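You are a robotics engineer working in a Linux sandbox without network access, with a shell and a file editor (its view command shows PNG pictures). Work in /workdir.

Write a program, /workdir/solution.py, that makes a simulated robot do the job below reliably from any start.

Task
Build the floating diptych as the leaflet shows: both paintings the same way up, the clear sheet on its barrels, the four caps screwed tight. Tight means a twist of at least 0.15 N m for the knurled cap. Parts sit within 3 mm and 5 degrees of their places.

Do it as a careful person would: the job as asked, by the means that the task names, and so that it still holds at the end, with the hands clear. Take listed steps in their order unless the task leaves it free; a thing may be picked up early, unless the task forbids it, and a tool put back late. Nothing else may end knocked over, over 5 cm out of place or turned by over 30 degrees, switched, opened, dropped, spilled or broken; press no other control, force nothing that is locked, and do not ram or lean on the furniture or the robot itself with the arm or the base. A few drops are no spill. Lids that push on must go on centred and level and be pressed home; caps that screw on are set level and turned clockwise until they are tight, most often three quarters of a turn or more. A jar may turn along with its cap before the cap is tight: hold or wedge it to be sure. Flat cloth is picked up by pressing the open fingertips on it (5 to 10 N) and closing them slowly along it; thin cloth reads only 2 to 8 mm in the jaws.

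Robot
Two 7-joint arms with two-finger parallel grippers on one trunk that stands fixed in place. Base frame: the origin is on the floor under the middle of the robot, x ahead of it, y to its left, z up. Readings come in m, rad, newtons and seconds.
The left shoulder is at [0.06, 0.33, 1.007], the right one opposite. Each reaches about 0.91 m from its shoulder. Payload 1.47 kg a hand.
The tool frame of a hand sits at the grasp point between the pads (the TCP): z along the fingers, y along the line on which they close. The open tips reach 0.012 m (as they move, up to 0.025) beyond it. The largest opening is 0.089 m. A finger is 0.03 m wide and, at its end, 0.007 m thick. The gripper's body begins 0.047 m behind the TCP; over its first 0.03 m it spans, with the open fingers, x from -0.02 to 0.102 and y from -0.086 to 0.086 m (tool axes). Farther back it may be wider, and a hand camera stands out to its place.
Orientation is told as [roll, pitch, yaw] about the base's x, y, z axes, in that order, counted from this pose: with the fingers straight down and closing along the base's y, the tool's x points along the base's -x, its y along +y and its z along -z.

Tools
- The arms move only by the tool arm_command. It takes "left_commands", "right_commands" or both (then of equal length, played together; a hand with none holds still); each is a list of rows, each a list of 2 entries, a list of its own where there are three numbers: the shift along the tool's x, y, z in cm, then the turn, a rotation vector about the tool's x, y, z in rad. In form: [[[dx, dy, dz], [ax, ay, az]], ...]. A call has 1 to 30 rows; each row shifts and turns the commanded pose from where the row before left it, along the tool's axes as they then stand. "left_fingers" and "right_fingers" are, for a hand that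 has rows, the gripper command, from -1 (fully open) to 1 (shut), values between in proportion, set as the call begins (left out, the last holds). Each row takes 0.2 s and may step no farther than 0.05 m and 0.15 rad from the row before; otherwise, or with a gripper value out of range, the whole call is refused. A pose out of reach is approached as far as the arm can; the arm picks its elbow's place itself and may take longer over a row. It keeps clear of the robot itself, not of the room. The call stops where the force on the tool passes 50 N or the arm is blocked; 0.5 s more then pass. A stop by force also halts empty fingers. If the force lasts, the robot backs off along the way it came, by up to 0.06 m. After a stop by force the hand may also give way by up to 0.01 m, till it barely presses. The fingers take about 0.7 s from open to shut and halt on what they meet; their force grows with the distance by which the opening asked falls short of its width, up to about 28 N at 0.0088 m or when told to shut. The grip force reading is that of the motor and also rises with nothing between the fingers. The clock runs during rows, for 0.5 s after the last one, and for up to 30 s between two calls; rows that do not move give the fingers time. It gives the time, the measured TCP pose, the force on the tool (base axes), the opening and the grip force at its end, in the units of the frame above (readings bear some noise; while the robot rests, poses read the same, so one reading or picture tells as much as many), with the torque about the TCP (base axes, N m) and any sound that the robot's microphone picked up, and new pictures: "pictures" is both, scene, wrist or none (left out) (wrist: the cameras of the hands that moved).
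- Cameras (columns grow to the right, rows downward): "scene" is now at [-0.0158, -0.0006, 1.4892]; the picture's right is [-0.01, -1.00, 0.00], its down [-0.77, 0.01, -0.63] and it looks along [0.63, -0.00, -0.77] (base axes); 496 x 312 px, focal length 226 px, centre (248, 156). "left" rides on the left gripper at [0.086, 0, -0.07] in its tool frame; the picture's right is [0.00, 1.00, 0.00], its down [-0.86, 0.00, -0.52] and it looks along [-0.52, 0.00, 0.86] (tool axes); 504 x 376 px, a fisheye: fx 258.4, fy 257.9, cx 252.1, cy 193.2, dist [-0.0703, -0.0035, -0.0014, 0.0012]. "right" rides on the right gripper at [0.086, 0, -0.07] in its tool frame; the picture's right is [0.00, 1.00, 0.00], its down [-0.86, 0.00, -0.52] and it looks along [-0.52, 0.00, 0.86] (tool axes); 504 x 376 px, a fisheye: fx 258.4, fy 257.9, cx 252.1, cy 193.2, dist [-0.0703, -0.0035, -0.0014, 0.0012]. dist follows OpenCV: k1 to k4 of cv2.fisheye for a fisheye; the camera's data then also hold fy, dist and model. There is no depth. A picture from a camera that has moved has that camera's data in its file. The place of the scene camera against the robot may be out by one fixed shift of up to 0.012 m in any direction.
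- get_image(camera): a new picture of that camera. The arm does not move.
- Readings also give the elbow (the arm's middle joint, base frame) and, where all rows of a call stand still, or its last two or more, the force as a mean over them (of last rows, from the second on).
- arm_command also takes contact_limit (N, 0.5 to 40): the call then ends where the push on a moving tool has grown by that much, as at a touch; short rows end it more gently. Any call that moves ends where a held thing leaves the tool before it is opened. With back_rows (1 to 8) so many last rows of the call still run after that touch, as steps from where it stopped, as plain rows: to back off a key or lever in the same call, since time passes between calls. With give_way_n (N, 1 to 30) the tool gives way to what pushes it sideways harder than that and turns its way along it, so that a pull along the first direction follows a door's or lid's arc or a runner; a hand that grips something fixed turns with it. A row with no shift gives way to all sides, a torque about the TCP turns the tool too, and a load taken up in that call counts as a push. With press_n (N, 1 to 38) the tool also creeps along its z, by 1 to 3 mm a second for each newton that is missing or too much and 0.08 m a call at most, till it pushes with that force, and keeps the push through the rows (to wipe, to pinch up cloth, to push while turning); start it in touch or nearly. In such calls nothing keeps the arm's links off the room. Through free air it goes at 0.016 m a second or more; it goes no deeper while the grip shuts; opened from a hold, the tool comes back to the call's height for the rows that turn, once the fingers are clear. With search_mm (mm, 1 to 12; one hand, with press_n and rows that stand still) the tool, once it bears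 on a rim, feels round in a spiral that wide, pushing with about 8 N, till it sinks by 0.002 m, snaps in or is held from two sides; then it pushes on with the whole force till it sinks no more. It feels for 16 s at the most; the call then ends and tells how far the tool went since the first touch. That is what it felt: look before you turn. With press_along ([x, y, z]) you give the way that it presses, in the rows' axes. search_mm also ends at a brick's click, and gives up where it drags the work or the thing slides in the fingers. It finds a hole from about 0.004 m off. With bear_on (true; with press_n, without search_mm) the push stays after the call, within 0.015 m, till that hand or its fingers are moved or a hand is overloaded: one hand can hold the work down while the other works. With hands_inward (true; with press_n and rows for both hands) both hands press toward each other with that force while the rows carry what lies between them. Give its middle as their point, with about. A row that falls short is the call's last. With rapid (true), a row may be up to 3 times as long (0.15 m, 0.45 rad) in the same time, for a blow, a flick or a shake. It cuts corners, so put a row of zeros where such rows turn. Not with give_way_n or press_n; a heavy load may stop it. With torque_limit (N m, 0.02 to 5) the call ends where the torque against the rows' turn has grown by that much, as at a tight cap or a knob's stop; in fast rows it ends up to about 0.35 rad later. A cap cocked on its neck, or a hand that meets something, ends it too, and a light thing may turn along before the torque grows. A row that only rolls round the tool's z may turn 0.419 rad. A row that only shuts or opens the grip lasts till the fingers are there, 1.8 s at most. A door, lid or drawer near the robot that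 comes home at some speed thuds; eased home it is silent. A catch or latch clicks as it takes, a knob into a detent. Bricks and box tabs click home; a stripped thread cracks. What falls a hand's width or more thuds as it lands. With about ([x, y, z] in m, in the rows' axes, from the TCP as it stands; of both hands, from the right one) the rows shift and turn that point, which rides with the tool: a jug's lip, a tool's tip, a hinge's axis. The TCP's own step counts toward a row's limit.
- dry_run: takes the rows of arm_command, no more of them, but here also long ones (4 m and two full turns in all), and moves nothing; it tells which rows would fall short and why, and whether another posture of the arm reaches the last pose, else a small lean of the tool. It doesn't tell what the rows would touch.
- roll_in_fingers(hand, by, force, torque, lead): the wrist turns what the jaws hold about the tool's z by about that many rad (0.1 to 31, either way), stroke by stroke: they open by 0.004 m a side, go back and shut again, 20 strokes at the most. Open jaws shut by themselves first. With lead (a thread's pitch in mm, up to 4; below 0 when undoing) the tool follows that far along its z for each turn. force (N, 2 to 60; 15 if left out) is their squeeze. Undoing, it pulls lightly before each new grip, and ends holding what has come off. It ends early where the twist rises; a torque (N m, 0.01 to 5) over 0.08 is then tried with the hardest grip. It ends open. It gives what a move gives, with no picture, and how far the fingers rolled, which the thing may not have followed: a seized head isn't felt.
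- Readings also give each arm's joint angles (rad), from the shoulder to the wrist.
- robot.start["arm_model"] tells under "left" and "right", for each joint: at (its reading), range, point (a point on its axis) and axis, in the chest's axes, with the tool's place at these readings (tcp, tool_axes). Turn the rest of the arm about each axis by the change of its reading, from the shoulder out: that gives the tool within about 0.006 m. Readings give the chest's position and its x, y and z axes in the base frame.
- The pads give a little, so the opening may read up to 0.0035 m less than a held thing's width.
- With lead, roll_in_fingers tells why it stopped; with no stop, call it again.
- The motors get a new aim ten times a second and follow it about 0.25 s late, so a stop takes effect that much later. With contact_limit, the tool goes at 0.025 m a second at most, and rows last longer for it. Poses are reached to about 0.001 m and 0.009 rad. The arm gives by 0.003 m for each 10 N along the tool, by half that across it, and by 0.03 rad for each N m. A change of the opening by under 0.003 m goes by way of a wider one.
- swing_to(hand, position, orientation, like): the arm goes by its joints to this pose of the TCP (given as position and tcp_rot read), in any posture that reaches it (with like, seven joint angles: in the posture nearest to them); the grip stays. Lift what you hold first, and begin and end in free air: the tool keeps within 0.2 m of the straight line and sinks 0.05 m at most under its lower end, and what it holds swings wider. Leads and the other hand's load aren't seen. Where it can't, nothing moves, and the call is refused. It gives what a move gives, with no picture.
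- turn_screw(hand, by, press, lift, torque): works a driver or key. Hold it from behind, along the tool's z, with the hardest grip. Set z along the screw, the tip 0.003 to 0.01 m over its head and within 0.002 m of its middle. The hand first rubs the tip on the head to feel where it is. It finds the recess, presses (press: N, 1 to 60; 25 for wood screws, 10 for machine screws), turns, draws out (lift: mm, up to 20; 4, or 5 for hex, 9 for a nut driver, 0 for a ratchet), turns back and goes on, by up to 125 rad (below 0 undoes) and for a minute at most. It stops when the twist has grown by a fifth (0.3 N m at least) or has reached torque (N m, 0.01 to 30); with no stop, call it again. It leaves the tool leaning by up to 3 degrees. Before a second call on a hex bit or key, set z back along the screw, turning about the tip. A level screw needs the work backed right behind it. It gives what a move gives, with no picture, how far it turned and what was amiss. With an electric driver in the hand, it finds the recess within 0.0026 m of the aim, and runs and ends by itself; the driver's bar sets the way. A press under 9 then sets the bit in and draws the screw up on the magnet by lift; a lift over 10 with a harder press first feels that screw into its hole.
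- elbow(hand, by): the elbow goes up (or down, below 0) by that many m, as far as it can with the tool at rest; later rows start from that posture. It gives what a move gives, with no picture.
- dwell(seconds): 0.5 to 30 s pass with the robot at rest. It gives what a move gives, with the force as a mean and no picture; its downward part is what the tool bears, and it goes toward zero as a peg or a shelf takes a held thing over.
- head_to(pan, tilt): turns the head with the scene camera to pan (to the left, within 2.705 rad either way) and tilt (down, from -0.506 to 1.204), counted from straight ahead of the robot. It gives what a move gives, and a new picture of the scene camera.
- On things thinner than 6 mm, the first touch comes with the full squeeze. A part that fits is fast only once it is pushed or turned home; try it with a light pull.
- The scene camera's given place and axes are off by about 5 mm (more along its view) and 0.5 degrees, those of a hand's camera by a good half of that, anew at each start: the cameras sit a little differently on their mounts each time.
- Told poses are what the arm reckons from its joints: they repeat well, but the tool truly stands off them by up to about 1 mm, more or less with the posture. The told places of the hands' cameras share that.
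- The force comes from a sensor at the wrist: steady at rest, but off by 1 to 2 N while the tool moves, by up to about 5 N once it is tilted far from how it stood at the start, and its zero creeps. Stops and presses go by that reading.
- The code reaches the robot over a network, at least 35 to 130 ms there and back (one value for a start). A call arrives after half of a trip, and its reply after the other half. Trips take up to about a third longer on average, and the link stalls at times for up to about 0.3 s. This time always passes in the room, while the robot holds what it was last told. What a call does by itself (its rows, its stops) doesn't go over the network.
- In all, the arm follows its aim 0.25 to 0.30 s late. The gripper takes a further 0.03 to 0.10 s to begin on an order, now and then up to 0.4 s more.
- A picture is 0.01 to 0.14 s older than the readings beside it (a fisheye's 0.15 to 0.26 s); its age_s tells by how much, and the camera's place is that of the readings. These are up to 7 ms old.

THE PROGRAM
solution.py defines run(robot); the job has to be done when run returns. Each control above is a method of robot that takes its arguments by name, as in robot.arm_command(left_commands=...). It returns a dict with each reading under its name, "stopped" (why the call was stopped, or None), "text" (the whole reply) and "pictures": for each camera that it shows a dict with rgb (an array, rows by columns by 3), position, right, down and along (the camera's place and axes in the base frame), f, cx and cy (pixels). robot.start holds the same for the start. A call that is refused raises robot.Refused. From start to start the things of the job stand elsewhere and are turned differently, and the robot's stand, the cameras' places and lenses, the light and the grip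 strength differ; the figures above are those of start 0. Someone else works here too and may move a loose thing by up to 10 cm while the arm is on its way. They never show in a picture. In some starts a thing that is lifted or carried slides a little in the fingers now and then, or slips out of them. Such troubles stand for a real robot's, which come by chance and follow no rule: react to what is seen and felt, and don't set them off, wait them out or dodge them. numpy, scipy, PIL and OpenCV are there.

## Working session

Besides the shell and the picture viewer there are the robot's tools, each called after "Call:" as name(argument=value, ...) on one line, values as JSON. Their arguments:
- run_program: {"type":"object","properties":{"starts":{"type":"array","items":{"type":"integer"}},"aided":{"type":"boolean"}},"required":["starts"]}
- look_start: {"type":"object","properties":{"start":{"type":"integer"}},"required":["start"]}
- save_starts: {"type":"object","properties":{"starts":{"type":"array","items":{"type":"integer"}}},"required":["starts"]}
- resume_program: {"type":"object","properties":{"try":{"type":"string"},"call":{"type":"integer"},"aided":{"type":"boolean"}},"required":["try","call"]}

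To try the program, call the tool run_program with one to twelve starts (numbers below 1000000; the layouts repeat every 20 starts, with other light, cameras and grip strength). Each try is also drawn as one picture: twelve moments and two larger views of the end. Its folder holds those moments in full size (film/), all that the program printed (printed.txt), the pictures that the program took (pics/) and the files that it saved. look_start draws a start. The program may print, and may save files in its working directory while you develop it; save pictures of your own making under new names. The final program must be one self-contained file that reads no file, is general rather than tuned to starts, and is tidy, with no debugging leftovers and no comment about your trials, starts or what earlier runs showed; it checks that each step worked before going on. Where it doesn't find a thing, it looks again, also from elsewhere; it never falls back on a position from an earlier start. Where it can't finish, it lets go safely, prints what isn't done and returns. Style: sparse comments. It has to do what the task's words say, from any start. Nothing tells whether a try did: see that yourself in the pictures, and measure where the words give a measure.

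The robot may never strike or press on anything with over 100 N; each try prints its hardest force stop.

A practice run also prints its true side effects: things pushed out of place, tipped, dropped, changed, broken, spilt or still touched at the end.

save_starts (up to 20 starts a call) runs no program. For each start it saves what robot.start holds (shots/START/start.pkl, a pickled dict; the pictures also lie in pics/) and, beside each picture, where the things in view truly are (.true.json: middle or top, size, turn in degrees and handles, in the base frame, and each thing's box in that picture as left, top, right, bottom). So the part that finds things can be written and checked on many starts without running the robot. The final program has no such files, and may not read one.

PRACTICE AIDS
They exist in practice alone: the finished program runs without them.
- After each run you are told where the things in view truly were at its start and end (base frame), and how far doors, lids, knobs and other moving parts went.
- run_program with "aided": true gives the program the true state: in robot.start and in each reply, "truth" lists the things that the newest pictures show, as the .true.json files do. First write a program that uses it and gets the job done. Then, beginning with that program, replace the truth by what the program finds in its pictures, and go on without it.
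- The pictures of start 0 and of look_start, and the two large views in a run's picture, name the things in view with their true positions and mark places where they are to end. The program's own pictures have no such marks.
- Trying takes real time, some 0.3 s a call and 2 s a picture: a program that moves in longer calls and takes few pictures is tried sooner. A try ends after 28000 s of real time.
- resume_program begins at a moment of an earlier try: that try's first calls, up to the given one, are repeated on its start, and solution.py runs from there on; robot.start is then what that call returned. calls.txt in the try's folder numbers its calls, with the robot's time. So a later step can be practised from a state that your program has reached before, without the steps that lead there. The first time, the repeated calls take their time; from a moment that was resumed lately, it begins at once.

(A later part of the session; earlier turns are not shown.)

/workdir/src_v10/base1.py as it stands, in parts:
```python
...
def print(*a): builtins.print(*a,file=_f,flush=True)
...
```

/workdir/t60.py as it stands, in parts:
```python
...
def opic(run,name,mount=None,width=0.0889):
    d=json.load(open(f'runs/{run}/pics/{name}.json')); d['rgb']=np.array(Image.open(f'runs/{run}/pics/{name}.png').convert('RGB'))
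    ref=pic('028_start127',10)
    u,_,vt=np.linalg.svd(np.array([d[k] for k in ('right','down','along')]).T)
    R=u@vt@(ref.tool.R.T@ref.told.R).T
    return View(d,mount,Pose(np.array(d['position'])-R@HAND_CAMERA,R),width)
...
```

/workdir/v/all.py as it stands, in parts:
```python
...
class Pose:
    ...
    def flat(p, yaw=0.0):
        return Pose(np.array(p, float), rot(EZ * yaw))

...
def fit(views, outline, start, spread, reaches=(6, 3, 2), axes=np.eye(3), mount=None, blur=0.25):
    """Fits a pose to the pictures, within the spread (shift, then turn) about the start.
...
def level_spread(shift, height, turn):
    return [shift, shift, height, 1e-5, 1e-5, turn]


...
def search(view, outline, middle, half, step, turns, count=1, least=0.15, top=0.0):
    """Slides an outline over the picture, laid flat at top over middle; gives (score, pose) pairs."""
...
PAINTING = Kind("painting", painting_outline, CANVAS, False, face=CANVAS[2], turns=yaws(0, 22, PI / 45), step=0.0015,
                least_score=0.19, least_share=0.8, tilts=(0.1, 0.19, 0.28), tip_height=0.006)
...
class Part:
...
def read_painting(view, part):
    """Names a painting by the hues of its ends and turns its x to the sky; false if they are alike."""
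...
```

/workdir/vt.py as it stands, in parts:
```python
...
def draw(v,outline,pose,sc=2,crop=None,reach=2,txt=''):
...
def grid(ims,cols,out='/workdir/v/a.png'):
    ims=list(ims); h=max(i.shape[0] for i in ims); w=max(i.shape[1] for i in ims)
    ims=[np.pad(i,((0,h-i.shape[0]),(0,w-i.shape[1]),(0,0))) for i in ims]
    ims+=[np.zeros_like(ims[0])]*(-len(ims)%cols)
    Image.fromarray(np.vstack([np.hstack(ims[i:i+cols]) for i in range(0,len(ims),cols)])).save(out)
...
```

View /workdir/v/end2.png

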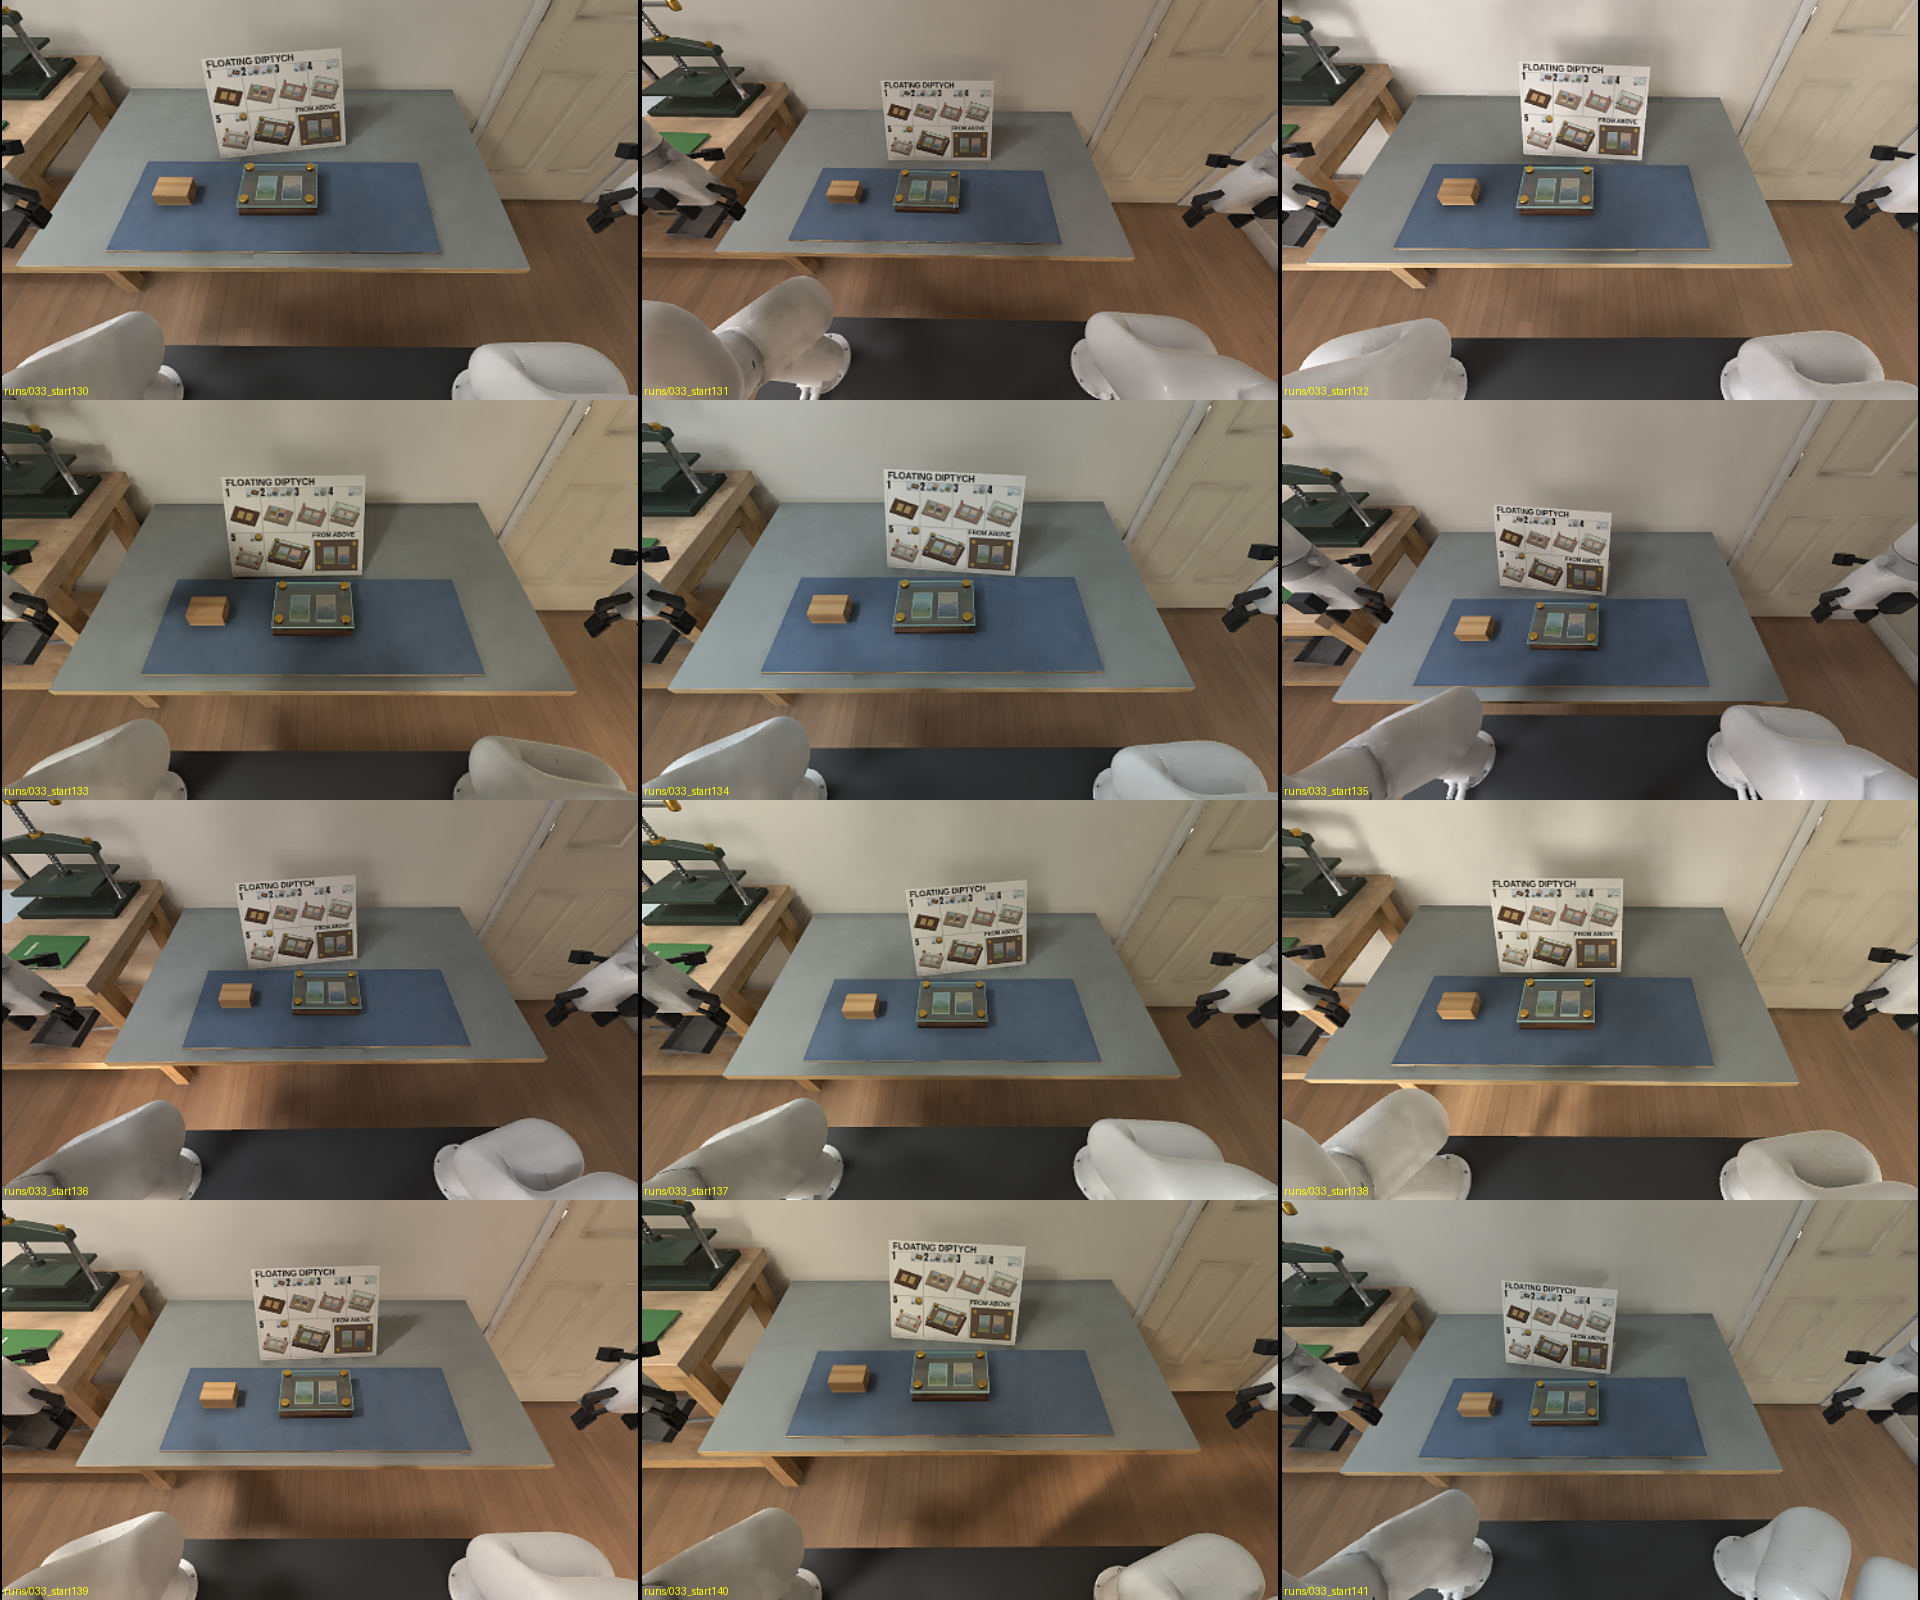

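View /workdir/runs/033_start141/film.png

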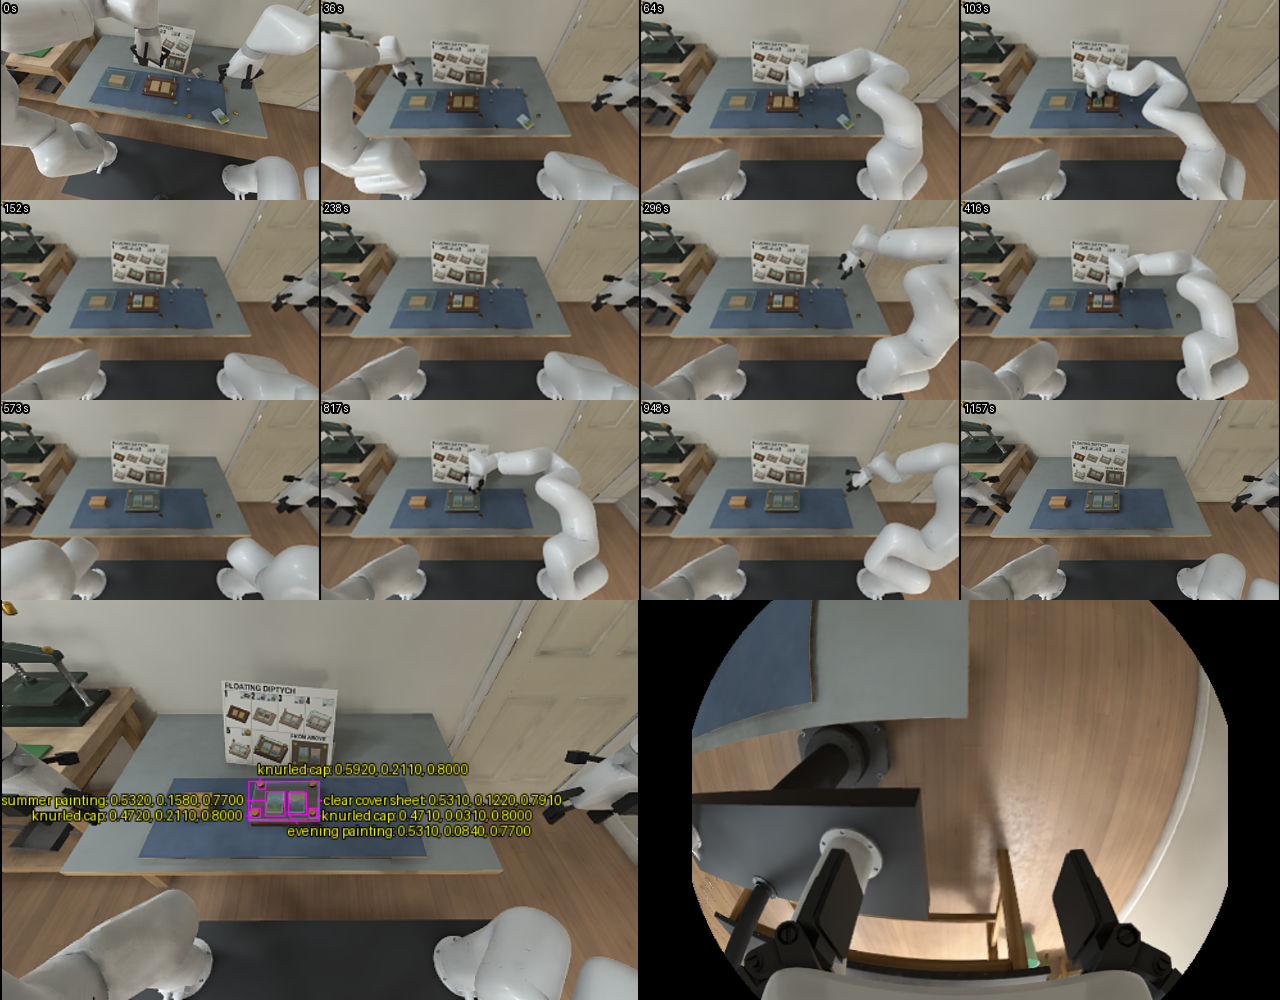

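```bash
cd /workdir && python - <<'E'
import glob,json
from PIL import Image, ImageDraw
d='runs/033_start141'
ps=sorted(glob.glob(d+'/pics/*.png'))
calls=[l.split() for l in open(d+'/calls.txt')]
gets=[c for c in calls if c[3] in('get_image','head_to')]
ps=ps[3:]
print(len(ps),len(gets))
sel=[(p,c) for p,c in zip(ps,gets) if 60<float(c[1])<345]
print([(p[-13:-4],c[1]) for p,c in sel])
cols=7; W=Image.new('RGB',(280*cols,230*((len(sel)+cols-1)//cols)))
for i,(p,c) in enumerate(sel):
    im=Image.open(p).convert('RGB').crop((22,0,482,376)).resize((280,230)); ImageDraw.Draw(im).text((4,215),p[-13:-4]+' '+c[1],fill=(255,255,0)); W.paste(im,(280*(i%cols),230*(i//cols)))
W.save('v/a.png')
E
```

```text
129 129
[('045_right', '69.0'), ('048_right', '71.1'), ('050_right', '73.4'), ('052_right', '75.4'), ('055_right', '77.5'), ('058_right', '86.2'), ('063_right', '91.5'), ('067_right', '97.4'), ('074_right', '106.3'), ('076_right', '108.4'), ('079_right', '110.5'), ('081_right', '112.8'), ('083_right', '114.7'), ('086_right', '116.5'), ('089_right', '124.9'), ('092_right', '133.2'), ('094_right', '135.3'), ('096_right', '138.0'), ('101_right', '146.9'), ('103_right', '148.6'), ('/108_left', '157.2'), ('/110_left', '159.4'), ('/113_left', '169.5'), ('117_right', '180.0'), ('119_right', '182.1'), ('121_right', '184.1'), ('123_right', '186.2'), ('125_right', '188.3'), ('128_right', '195.7'), ('130_right', '198.0'), ('132_right', '200.2'), ('134_right', '202.3'), ('136_right', '204.4'), ('139_right', '212.6'), ('141_right', '218.5'), ('144_right', '225.4'), ('146_right', '227.4'), ('148_right', '229.5'), ('150_right', '231.2'), ('152_right', '233.3'), ('/157_left', '240.9'), ('/159_left', '243.4'), ('163_right', '255.9'), ('165_right', '258.4'), ('167_right', '260.4'), ('169_right',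 '262.7'), ('172_right', '264.8'), ('174_right', '271.7'), ('176_right', '273.8'), ('178_right', '276.1'), ('180_right', '278.0'), ('183_right', '279.6'), ('185_right', '287.1'), ('187_right', '289.4'), ('189_right', '291.6'), ('191_right', '293.7'), ('194_right', '295.8'), ('/198_left', '304.4'), ('/200_left', '307.1'), ('204_right', '321.4'), ('206_right', '326.9'), ('208_right', '328.9'), ('210_right', '331.2'), ('213_right', '333.3'), ('215_right', '335.4'), ('217_right', '342.8')]
```

View /workdir/v/a.png

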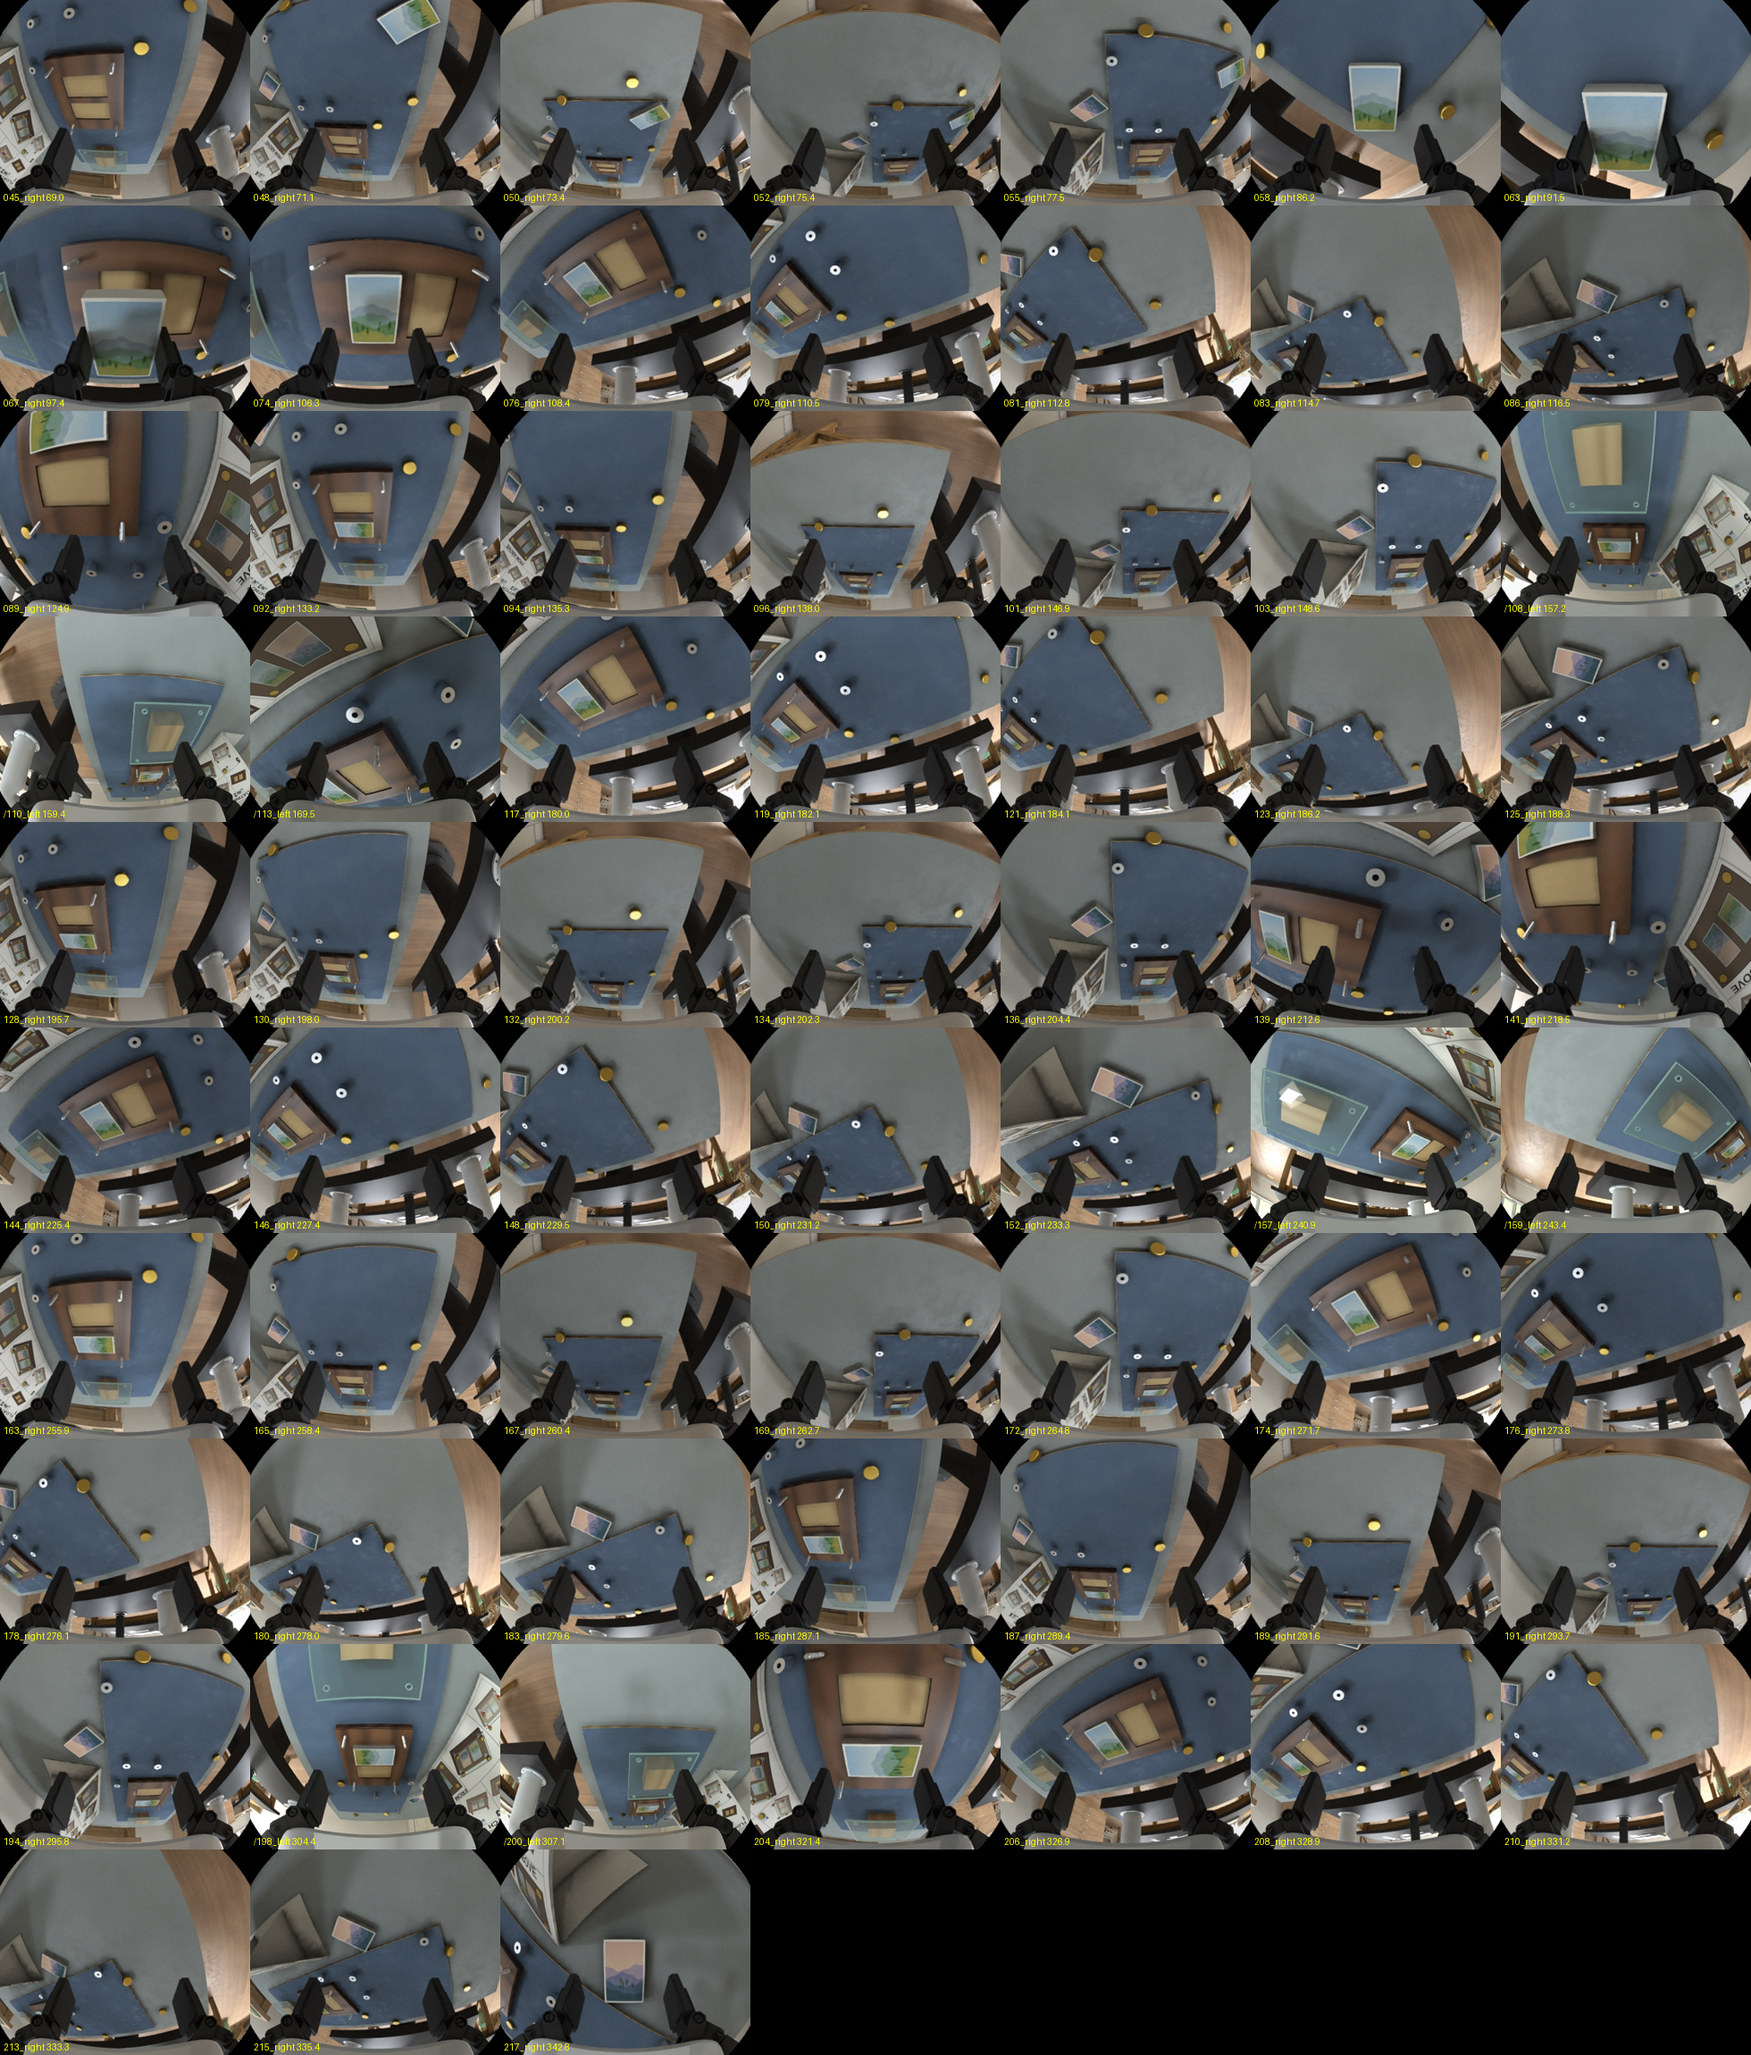

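View /workdir/v/end.png

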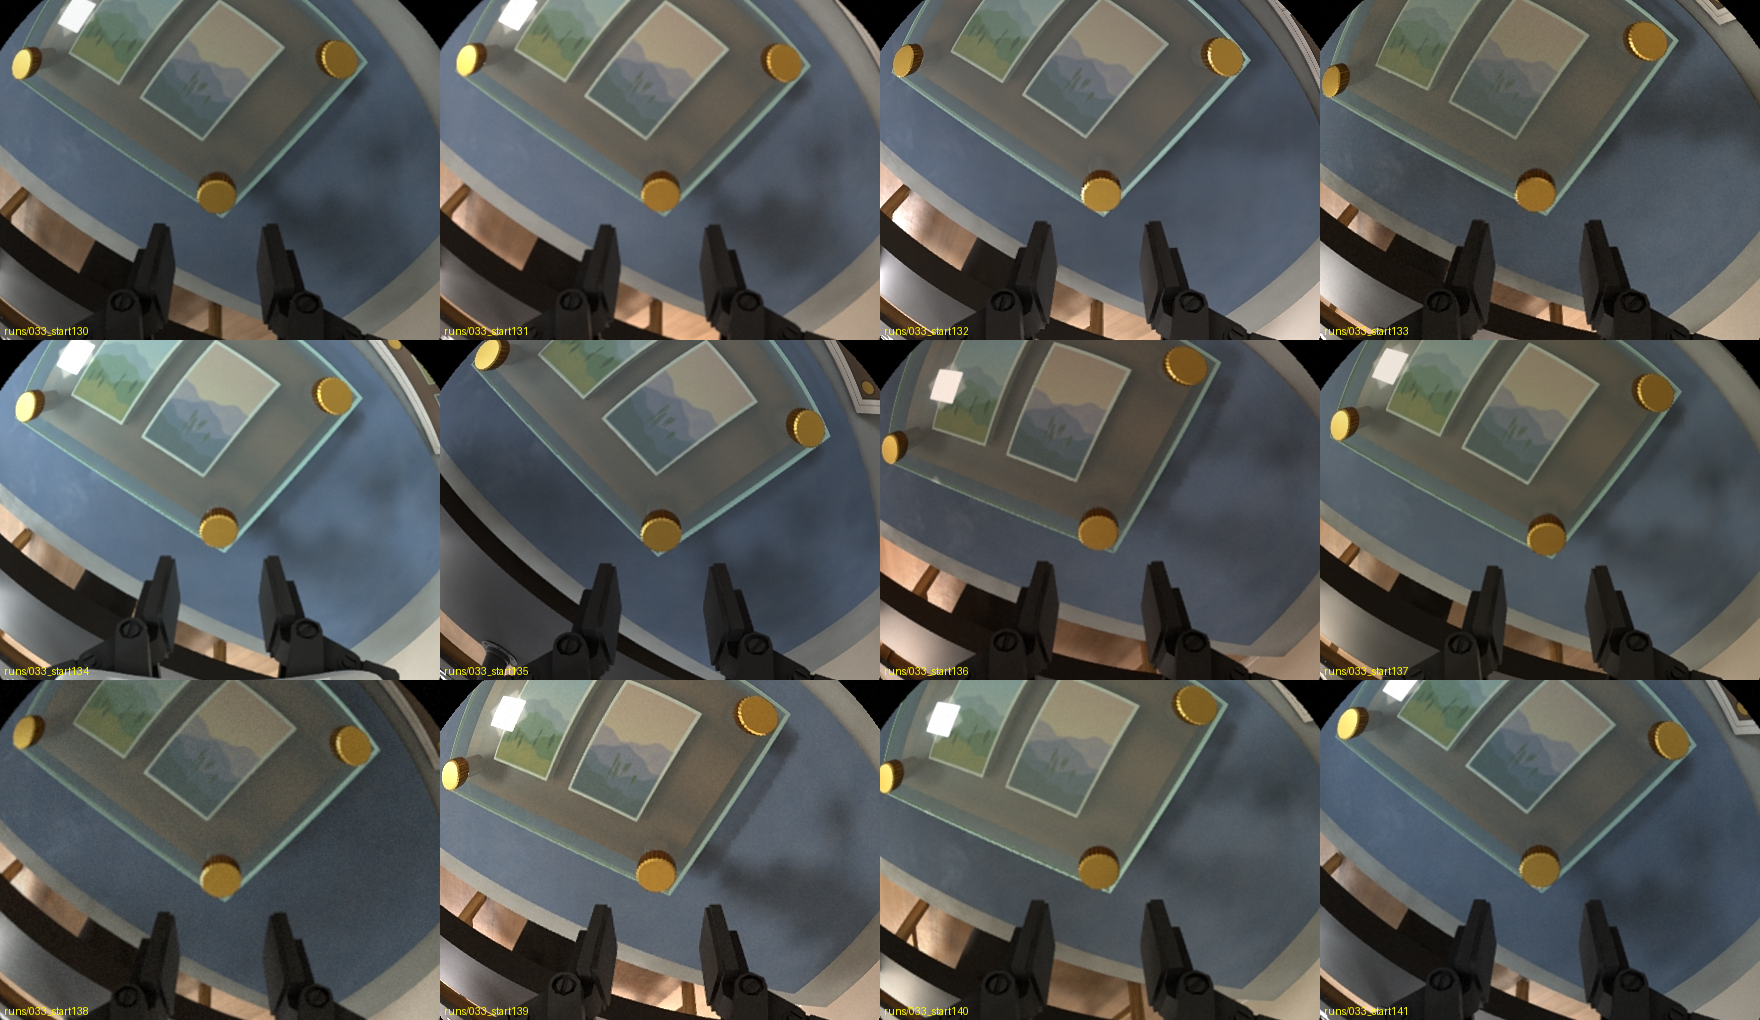

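```bash
cd /workdir && ls runs/033_start141/pics | grep png | head -16 | tr '\n' ' '; cat > t68.py <<'E'
from t60 import *
import glob,os
run='033_start141'
names=[os.path.basename(p)[:-4] for p in sorted(glob.glob(f'runs/{run}/pics/*_right.png'))][1:]
views=[opic(run,n) for n in names[:5]]
start=Pose.flat([0.535,0.12,0.766])
rough=fit(views,plaque_skyline,start,level_spread(0.01,0.02,0.05),(12,8,4,2),mount=np.zeros(6),blur=1e-3)
f=fit(views,plaque_skyline,Pose(np.r_[rough.pose.p[:2],0.766],rough.pose.R),[0.01,0.01,1e-4,0.001,0.001,0.05],(10,4,2,2),mount=rough.mount,blur=1e-3)
print(f.pose.p,f.share,f.mount*1000)
if __name__=='__main__':
  ims=[]
  for n in ('048','055','086','103','125','136','152','172','183','194','215','217'):
    v=opic(run,n+'_right',f.mount)
    centre=np.array([0.725,-0.136,0.748-0.0045+0.0075])
    hits=search(v,painting_outline,centre,0.05,PAINTING.step,PAINTING.turns,2,0.0,PAINTING.face)
    s,pose=hits[0]
    g=fit([v],painting_outline,pose,level_spread(0.004,0.004,0.1),(3,2))
    part=Part(PAINTING,g.pose,'x'); ok=read_painting(v,part)
    print(n,round(s,3),[round(h[0],3) for h in hits[1:]],pose.p,round(pose.yaw,2),'|',g.pose.p,round(g.share,2),g.count,ok,part.name)
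    ims.append(draw(v,painting_outline,g.pose,sc=4,crop=60,txt=n))
  grid(ims,4)
E
python t68.py
```

```text
000_left.png 000_right.png 000_scene.png 004_scene.png 006_left.png 009_left.png 011_left.png 014_left.png 016_left.png 024_left.png 028_right.png 030_right.png 033_right.png 035_right.png 038_right.png 045_right.png [0.5339 0.1205 0.766 ] 0.975736568457539 [ 0.9568  0.9147  2.1815 -6.5005  2.0201 -6.0928]
read evening painting {'summer painting': -0.22, 'evening painting': 0.52}
048 0.397 [0.238] [ 0.7205 -0.139   0.751 ] 0.63 | [ 0.7281 -0.1338  0.7435] 0.93 95 True evening painting
read summer painting {'summer painting': -0.22, 'evening painting': 0.05}
055 0.286 [0.276] [ 0.7235 -0.1645  0.751 ] -0.91 | [ 0.7208 -0.1688  0.7539] 0.44 45 False summer painting
read summer painting {'summer painting': -0.21, 'evening painting': 0.08}
086 0.322 [0.166] [ 0.7265 -0.1615  0.751 ] -0.91 | [ 0.7268 -0.1659  0.7558] 0.49 60 False summer painting
read summer painting {'summer painting': -0.24, 'evening painting': 0.12}
103 0.276 [0.246] [ 0.725  -0.1645  0.751 ] -0.91 | [ 0.7224 -0.1667  0.7513] 0.44 45 False summer painting
read summer painting {'summer painting': -0.21, 'evening painting': 0.08}
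125 0.346 [0.301] [ 0.725  -0.1615  0.751 ] -0.91 | [ 0.7253 -0.1647  0.7546] 0.46 57 False summer painting
read summer painting {'summer painting': -0.21, 'evening painting': 0.08}
136 0.305 [0.271] [ 0.722  -0.1645  0.751 ] -0.98 | [ 0.7211 -0.1663  0.7521] 0.46 47 False summer painting
read summer painting {'summer painting': -0.21, 'evening painting': 0.09}
152 0.345 [0.191] [ 0.725  -0.1615  0.751 ] -0.91 | [ 0.7258 -0.1626  0.7543] 0.48 59 False summer painting
read summer painting {'summer painting': -0.22, 'evening painting': 0.09}
172 0.298 [0.271] [ 0.7235 -0.163   0.751 ] -0.91 | [ 0.7216 -0.1634  0.7503] 0.42 43 False summer painting
read summer painting {'summer painting': -0.22, 'evening painting': 0.07}
183 0.32 [0.166] [ 0.7265 -0.16    0.751 ] -0.91 | [ 0.7265 -0.1649  0.7564] 0.47 58 False summer painting
read summer painting {'summer painting': -0.22, 'evening painting': 0.08}
194 0.299 [0.273] [ 0.722 -0.163  0.751] -0.91 | [ 0.7208 -0.1659  0.7531] 0.45 46 False summer painting
read evening painting {'summer painting': -0.25, 'evening painting': 0.53}
215 0.331 [0.245] [ 0.728  -0.1375  0.751 ] 0.63 | [ 0.7242 -0.1334  0.7436] 1.0 115 True evening painting
read evening painting {'summer painting': -0.22, 'evening painting': 0.53}
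217 0.455 [0.3] [ 0.725  -0.1345  0.751 ] 0.63 | [ 0.7238 -0.135   0.7464] 1.0 136 True evening painting
```

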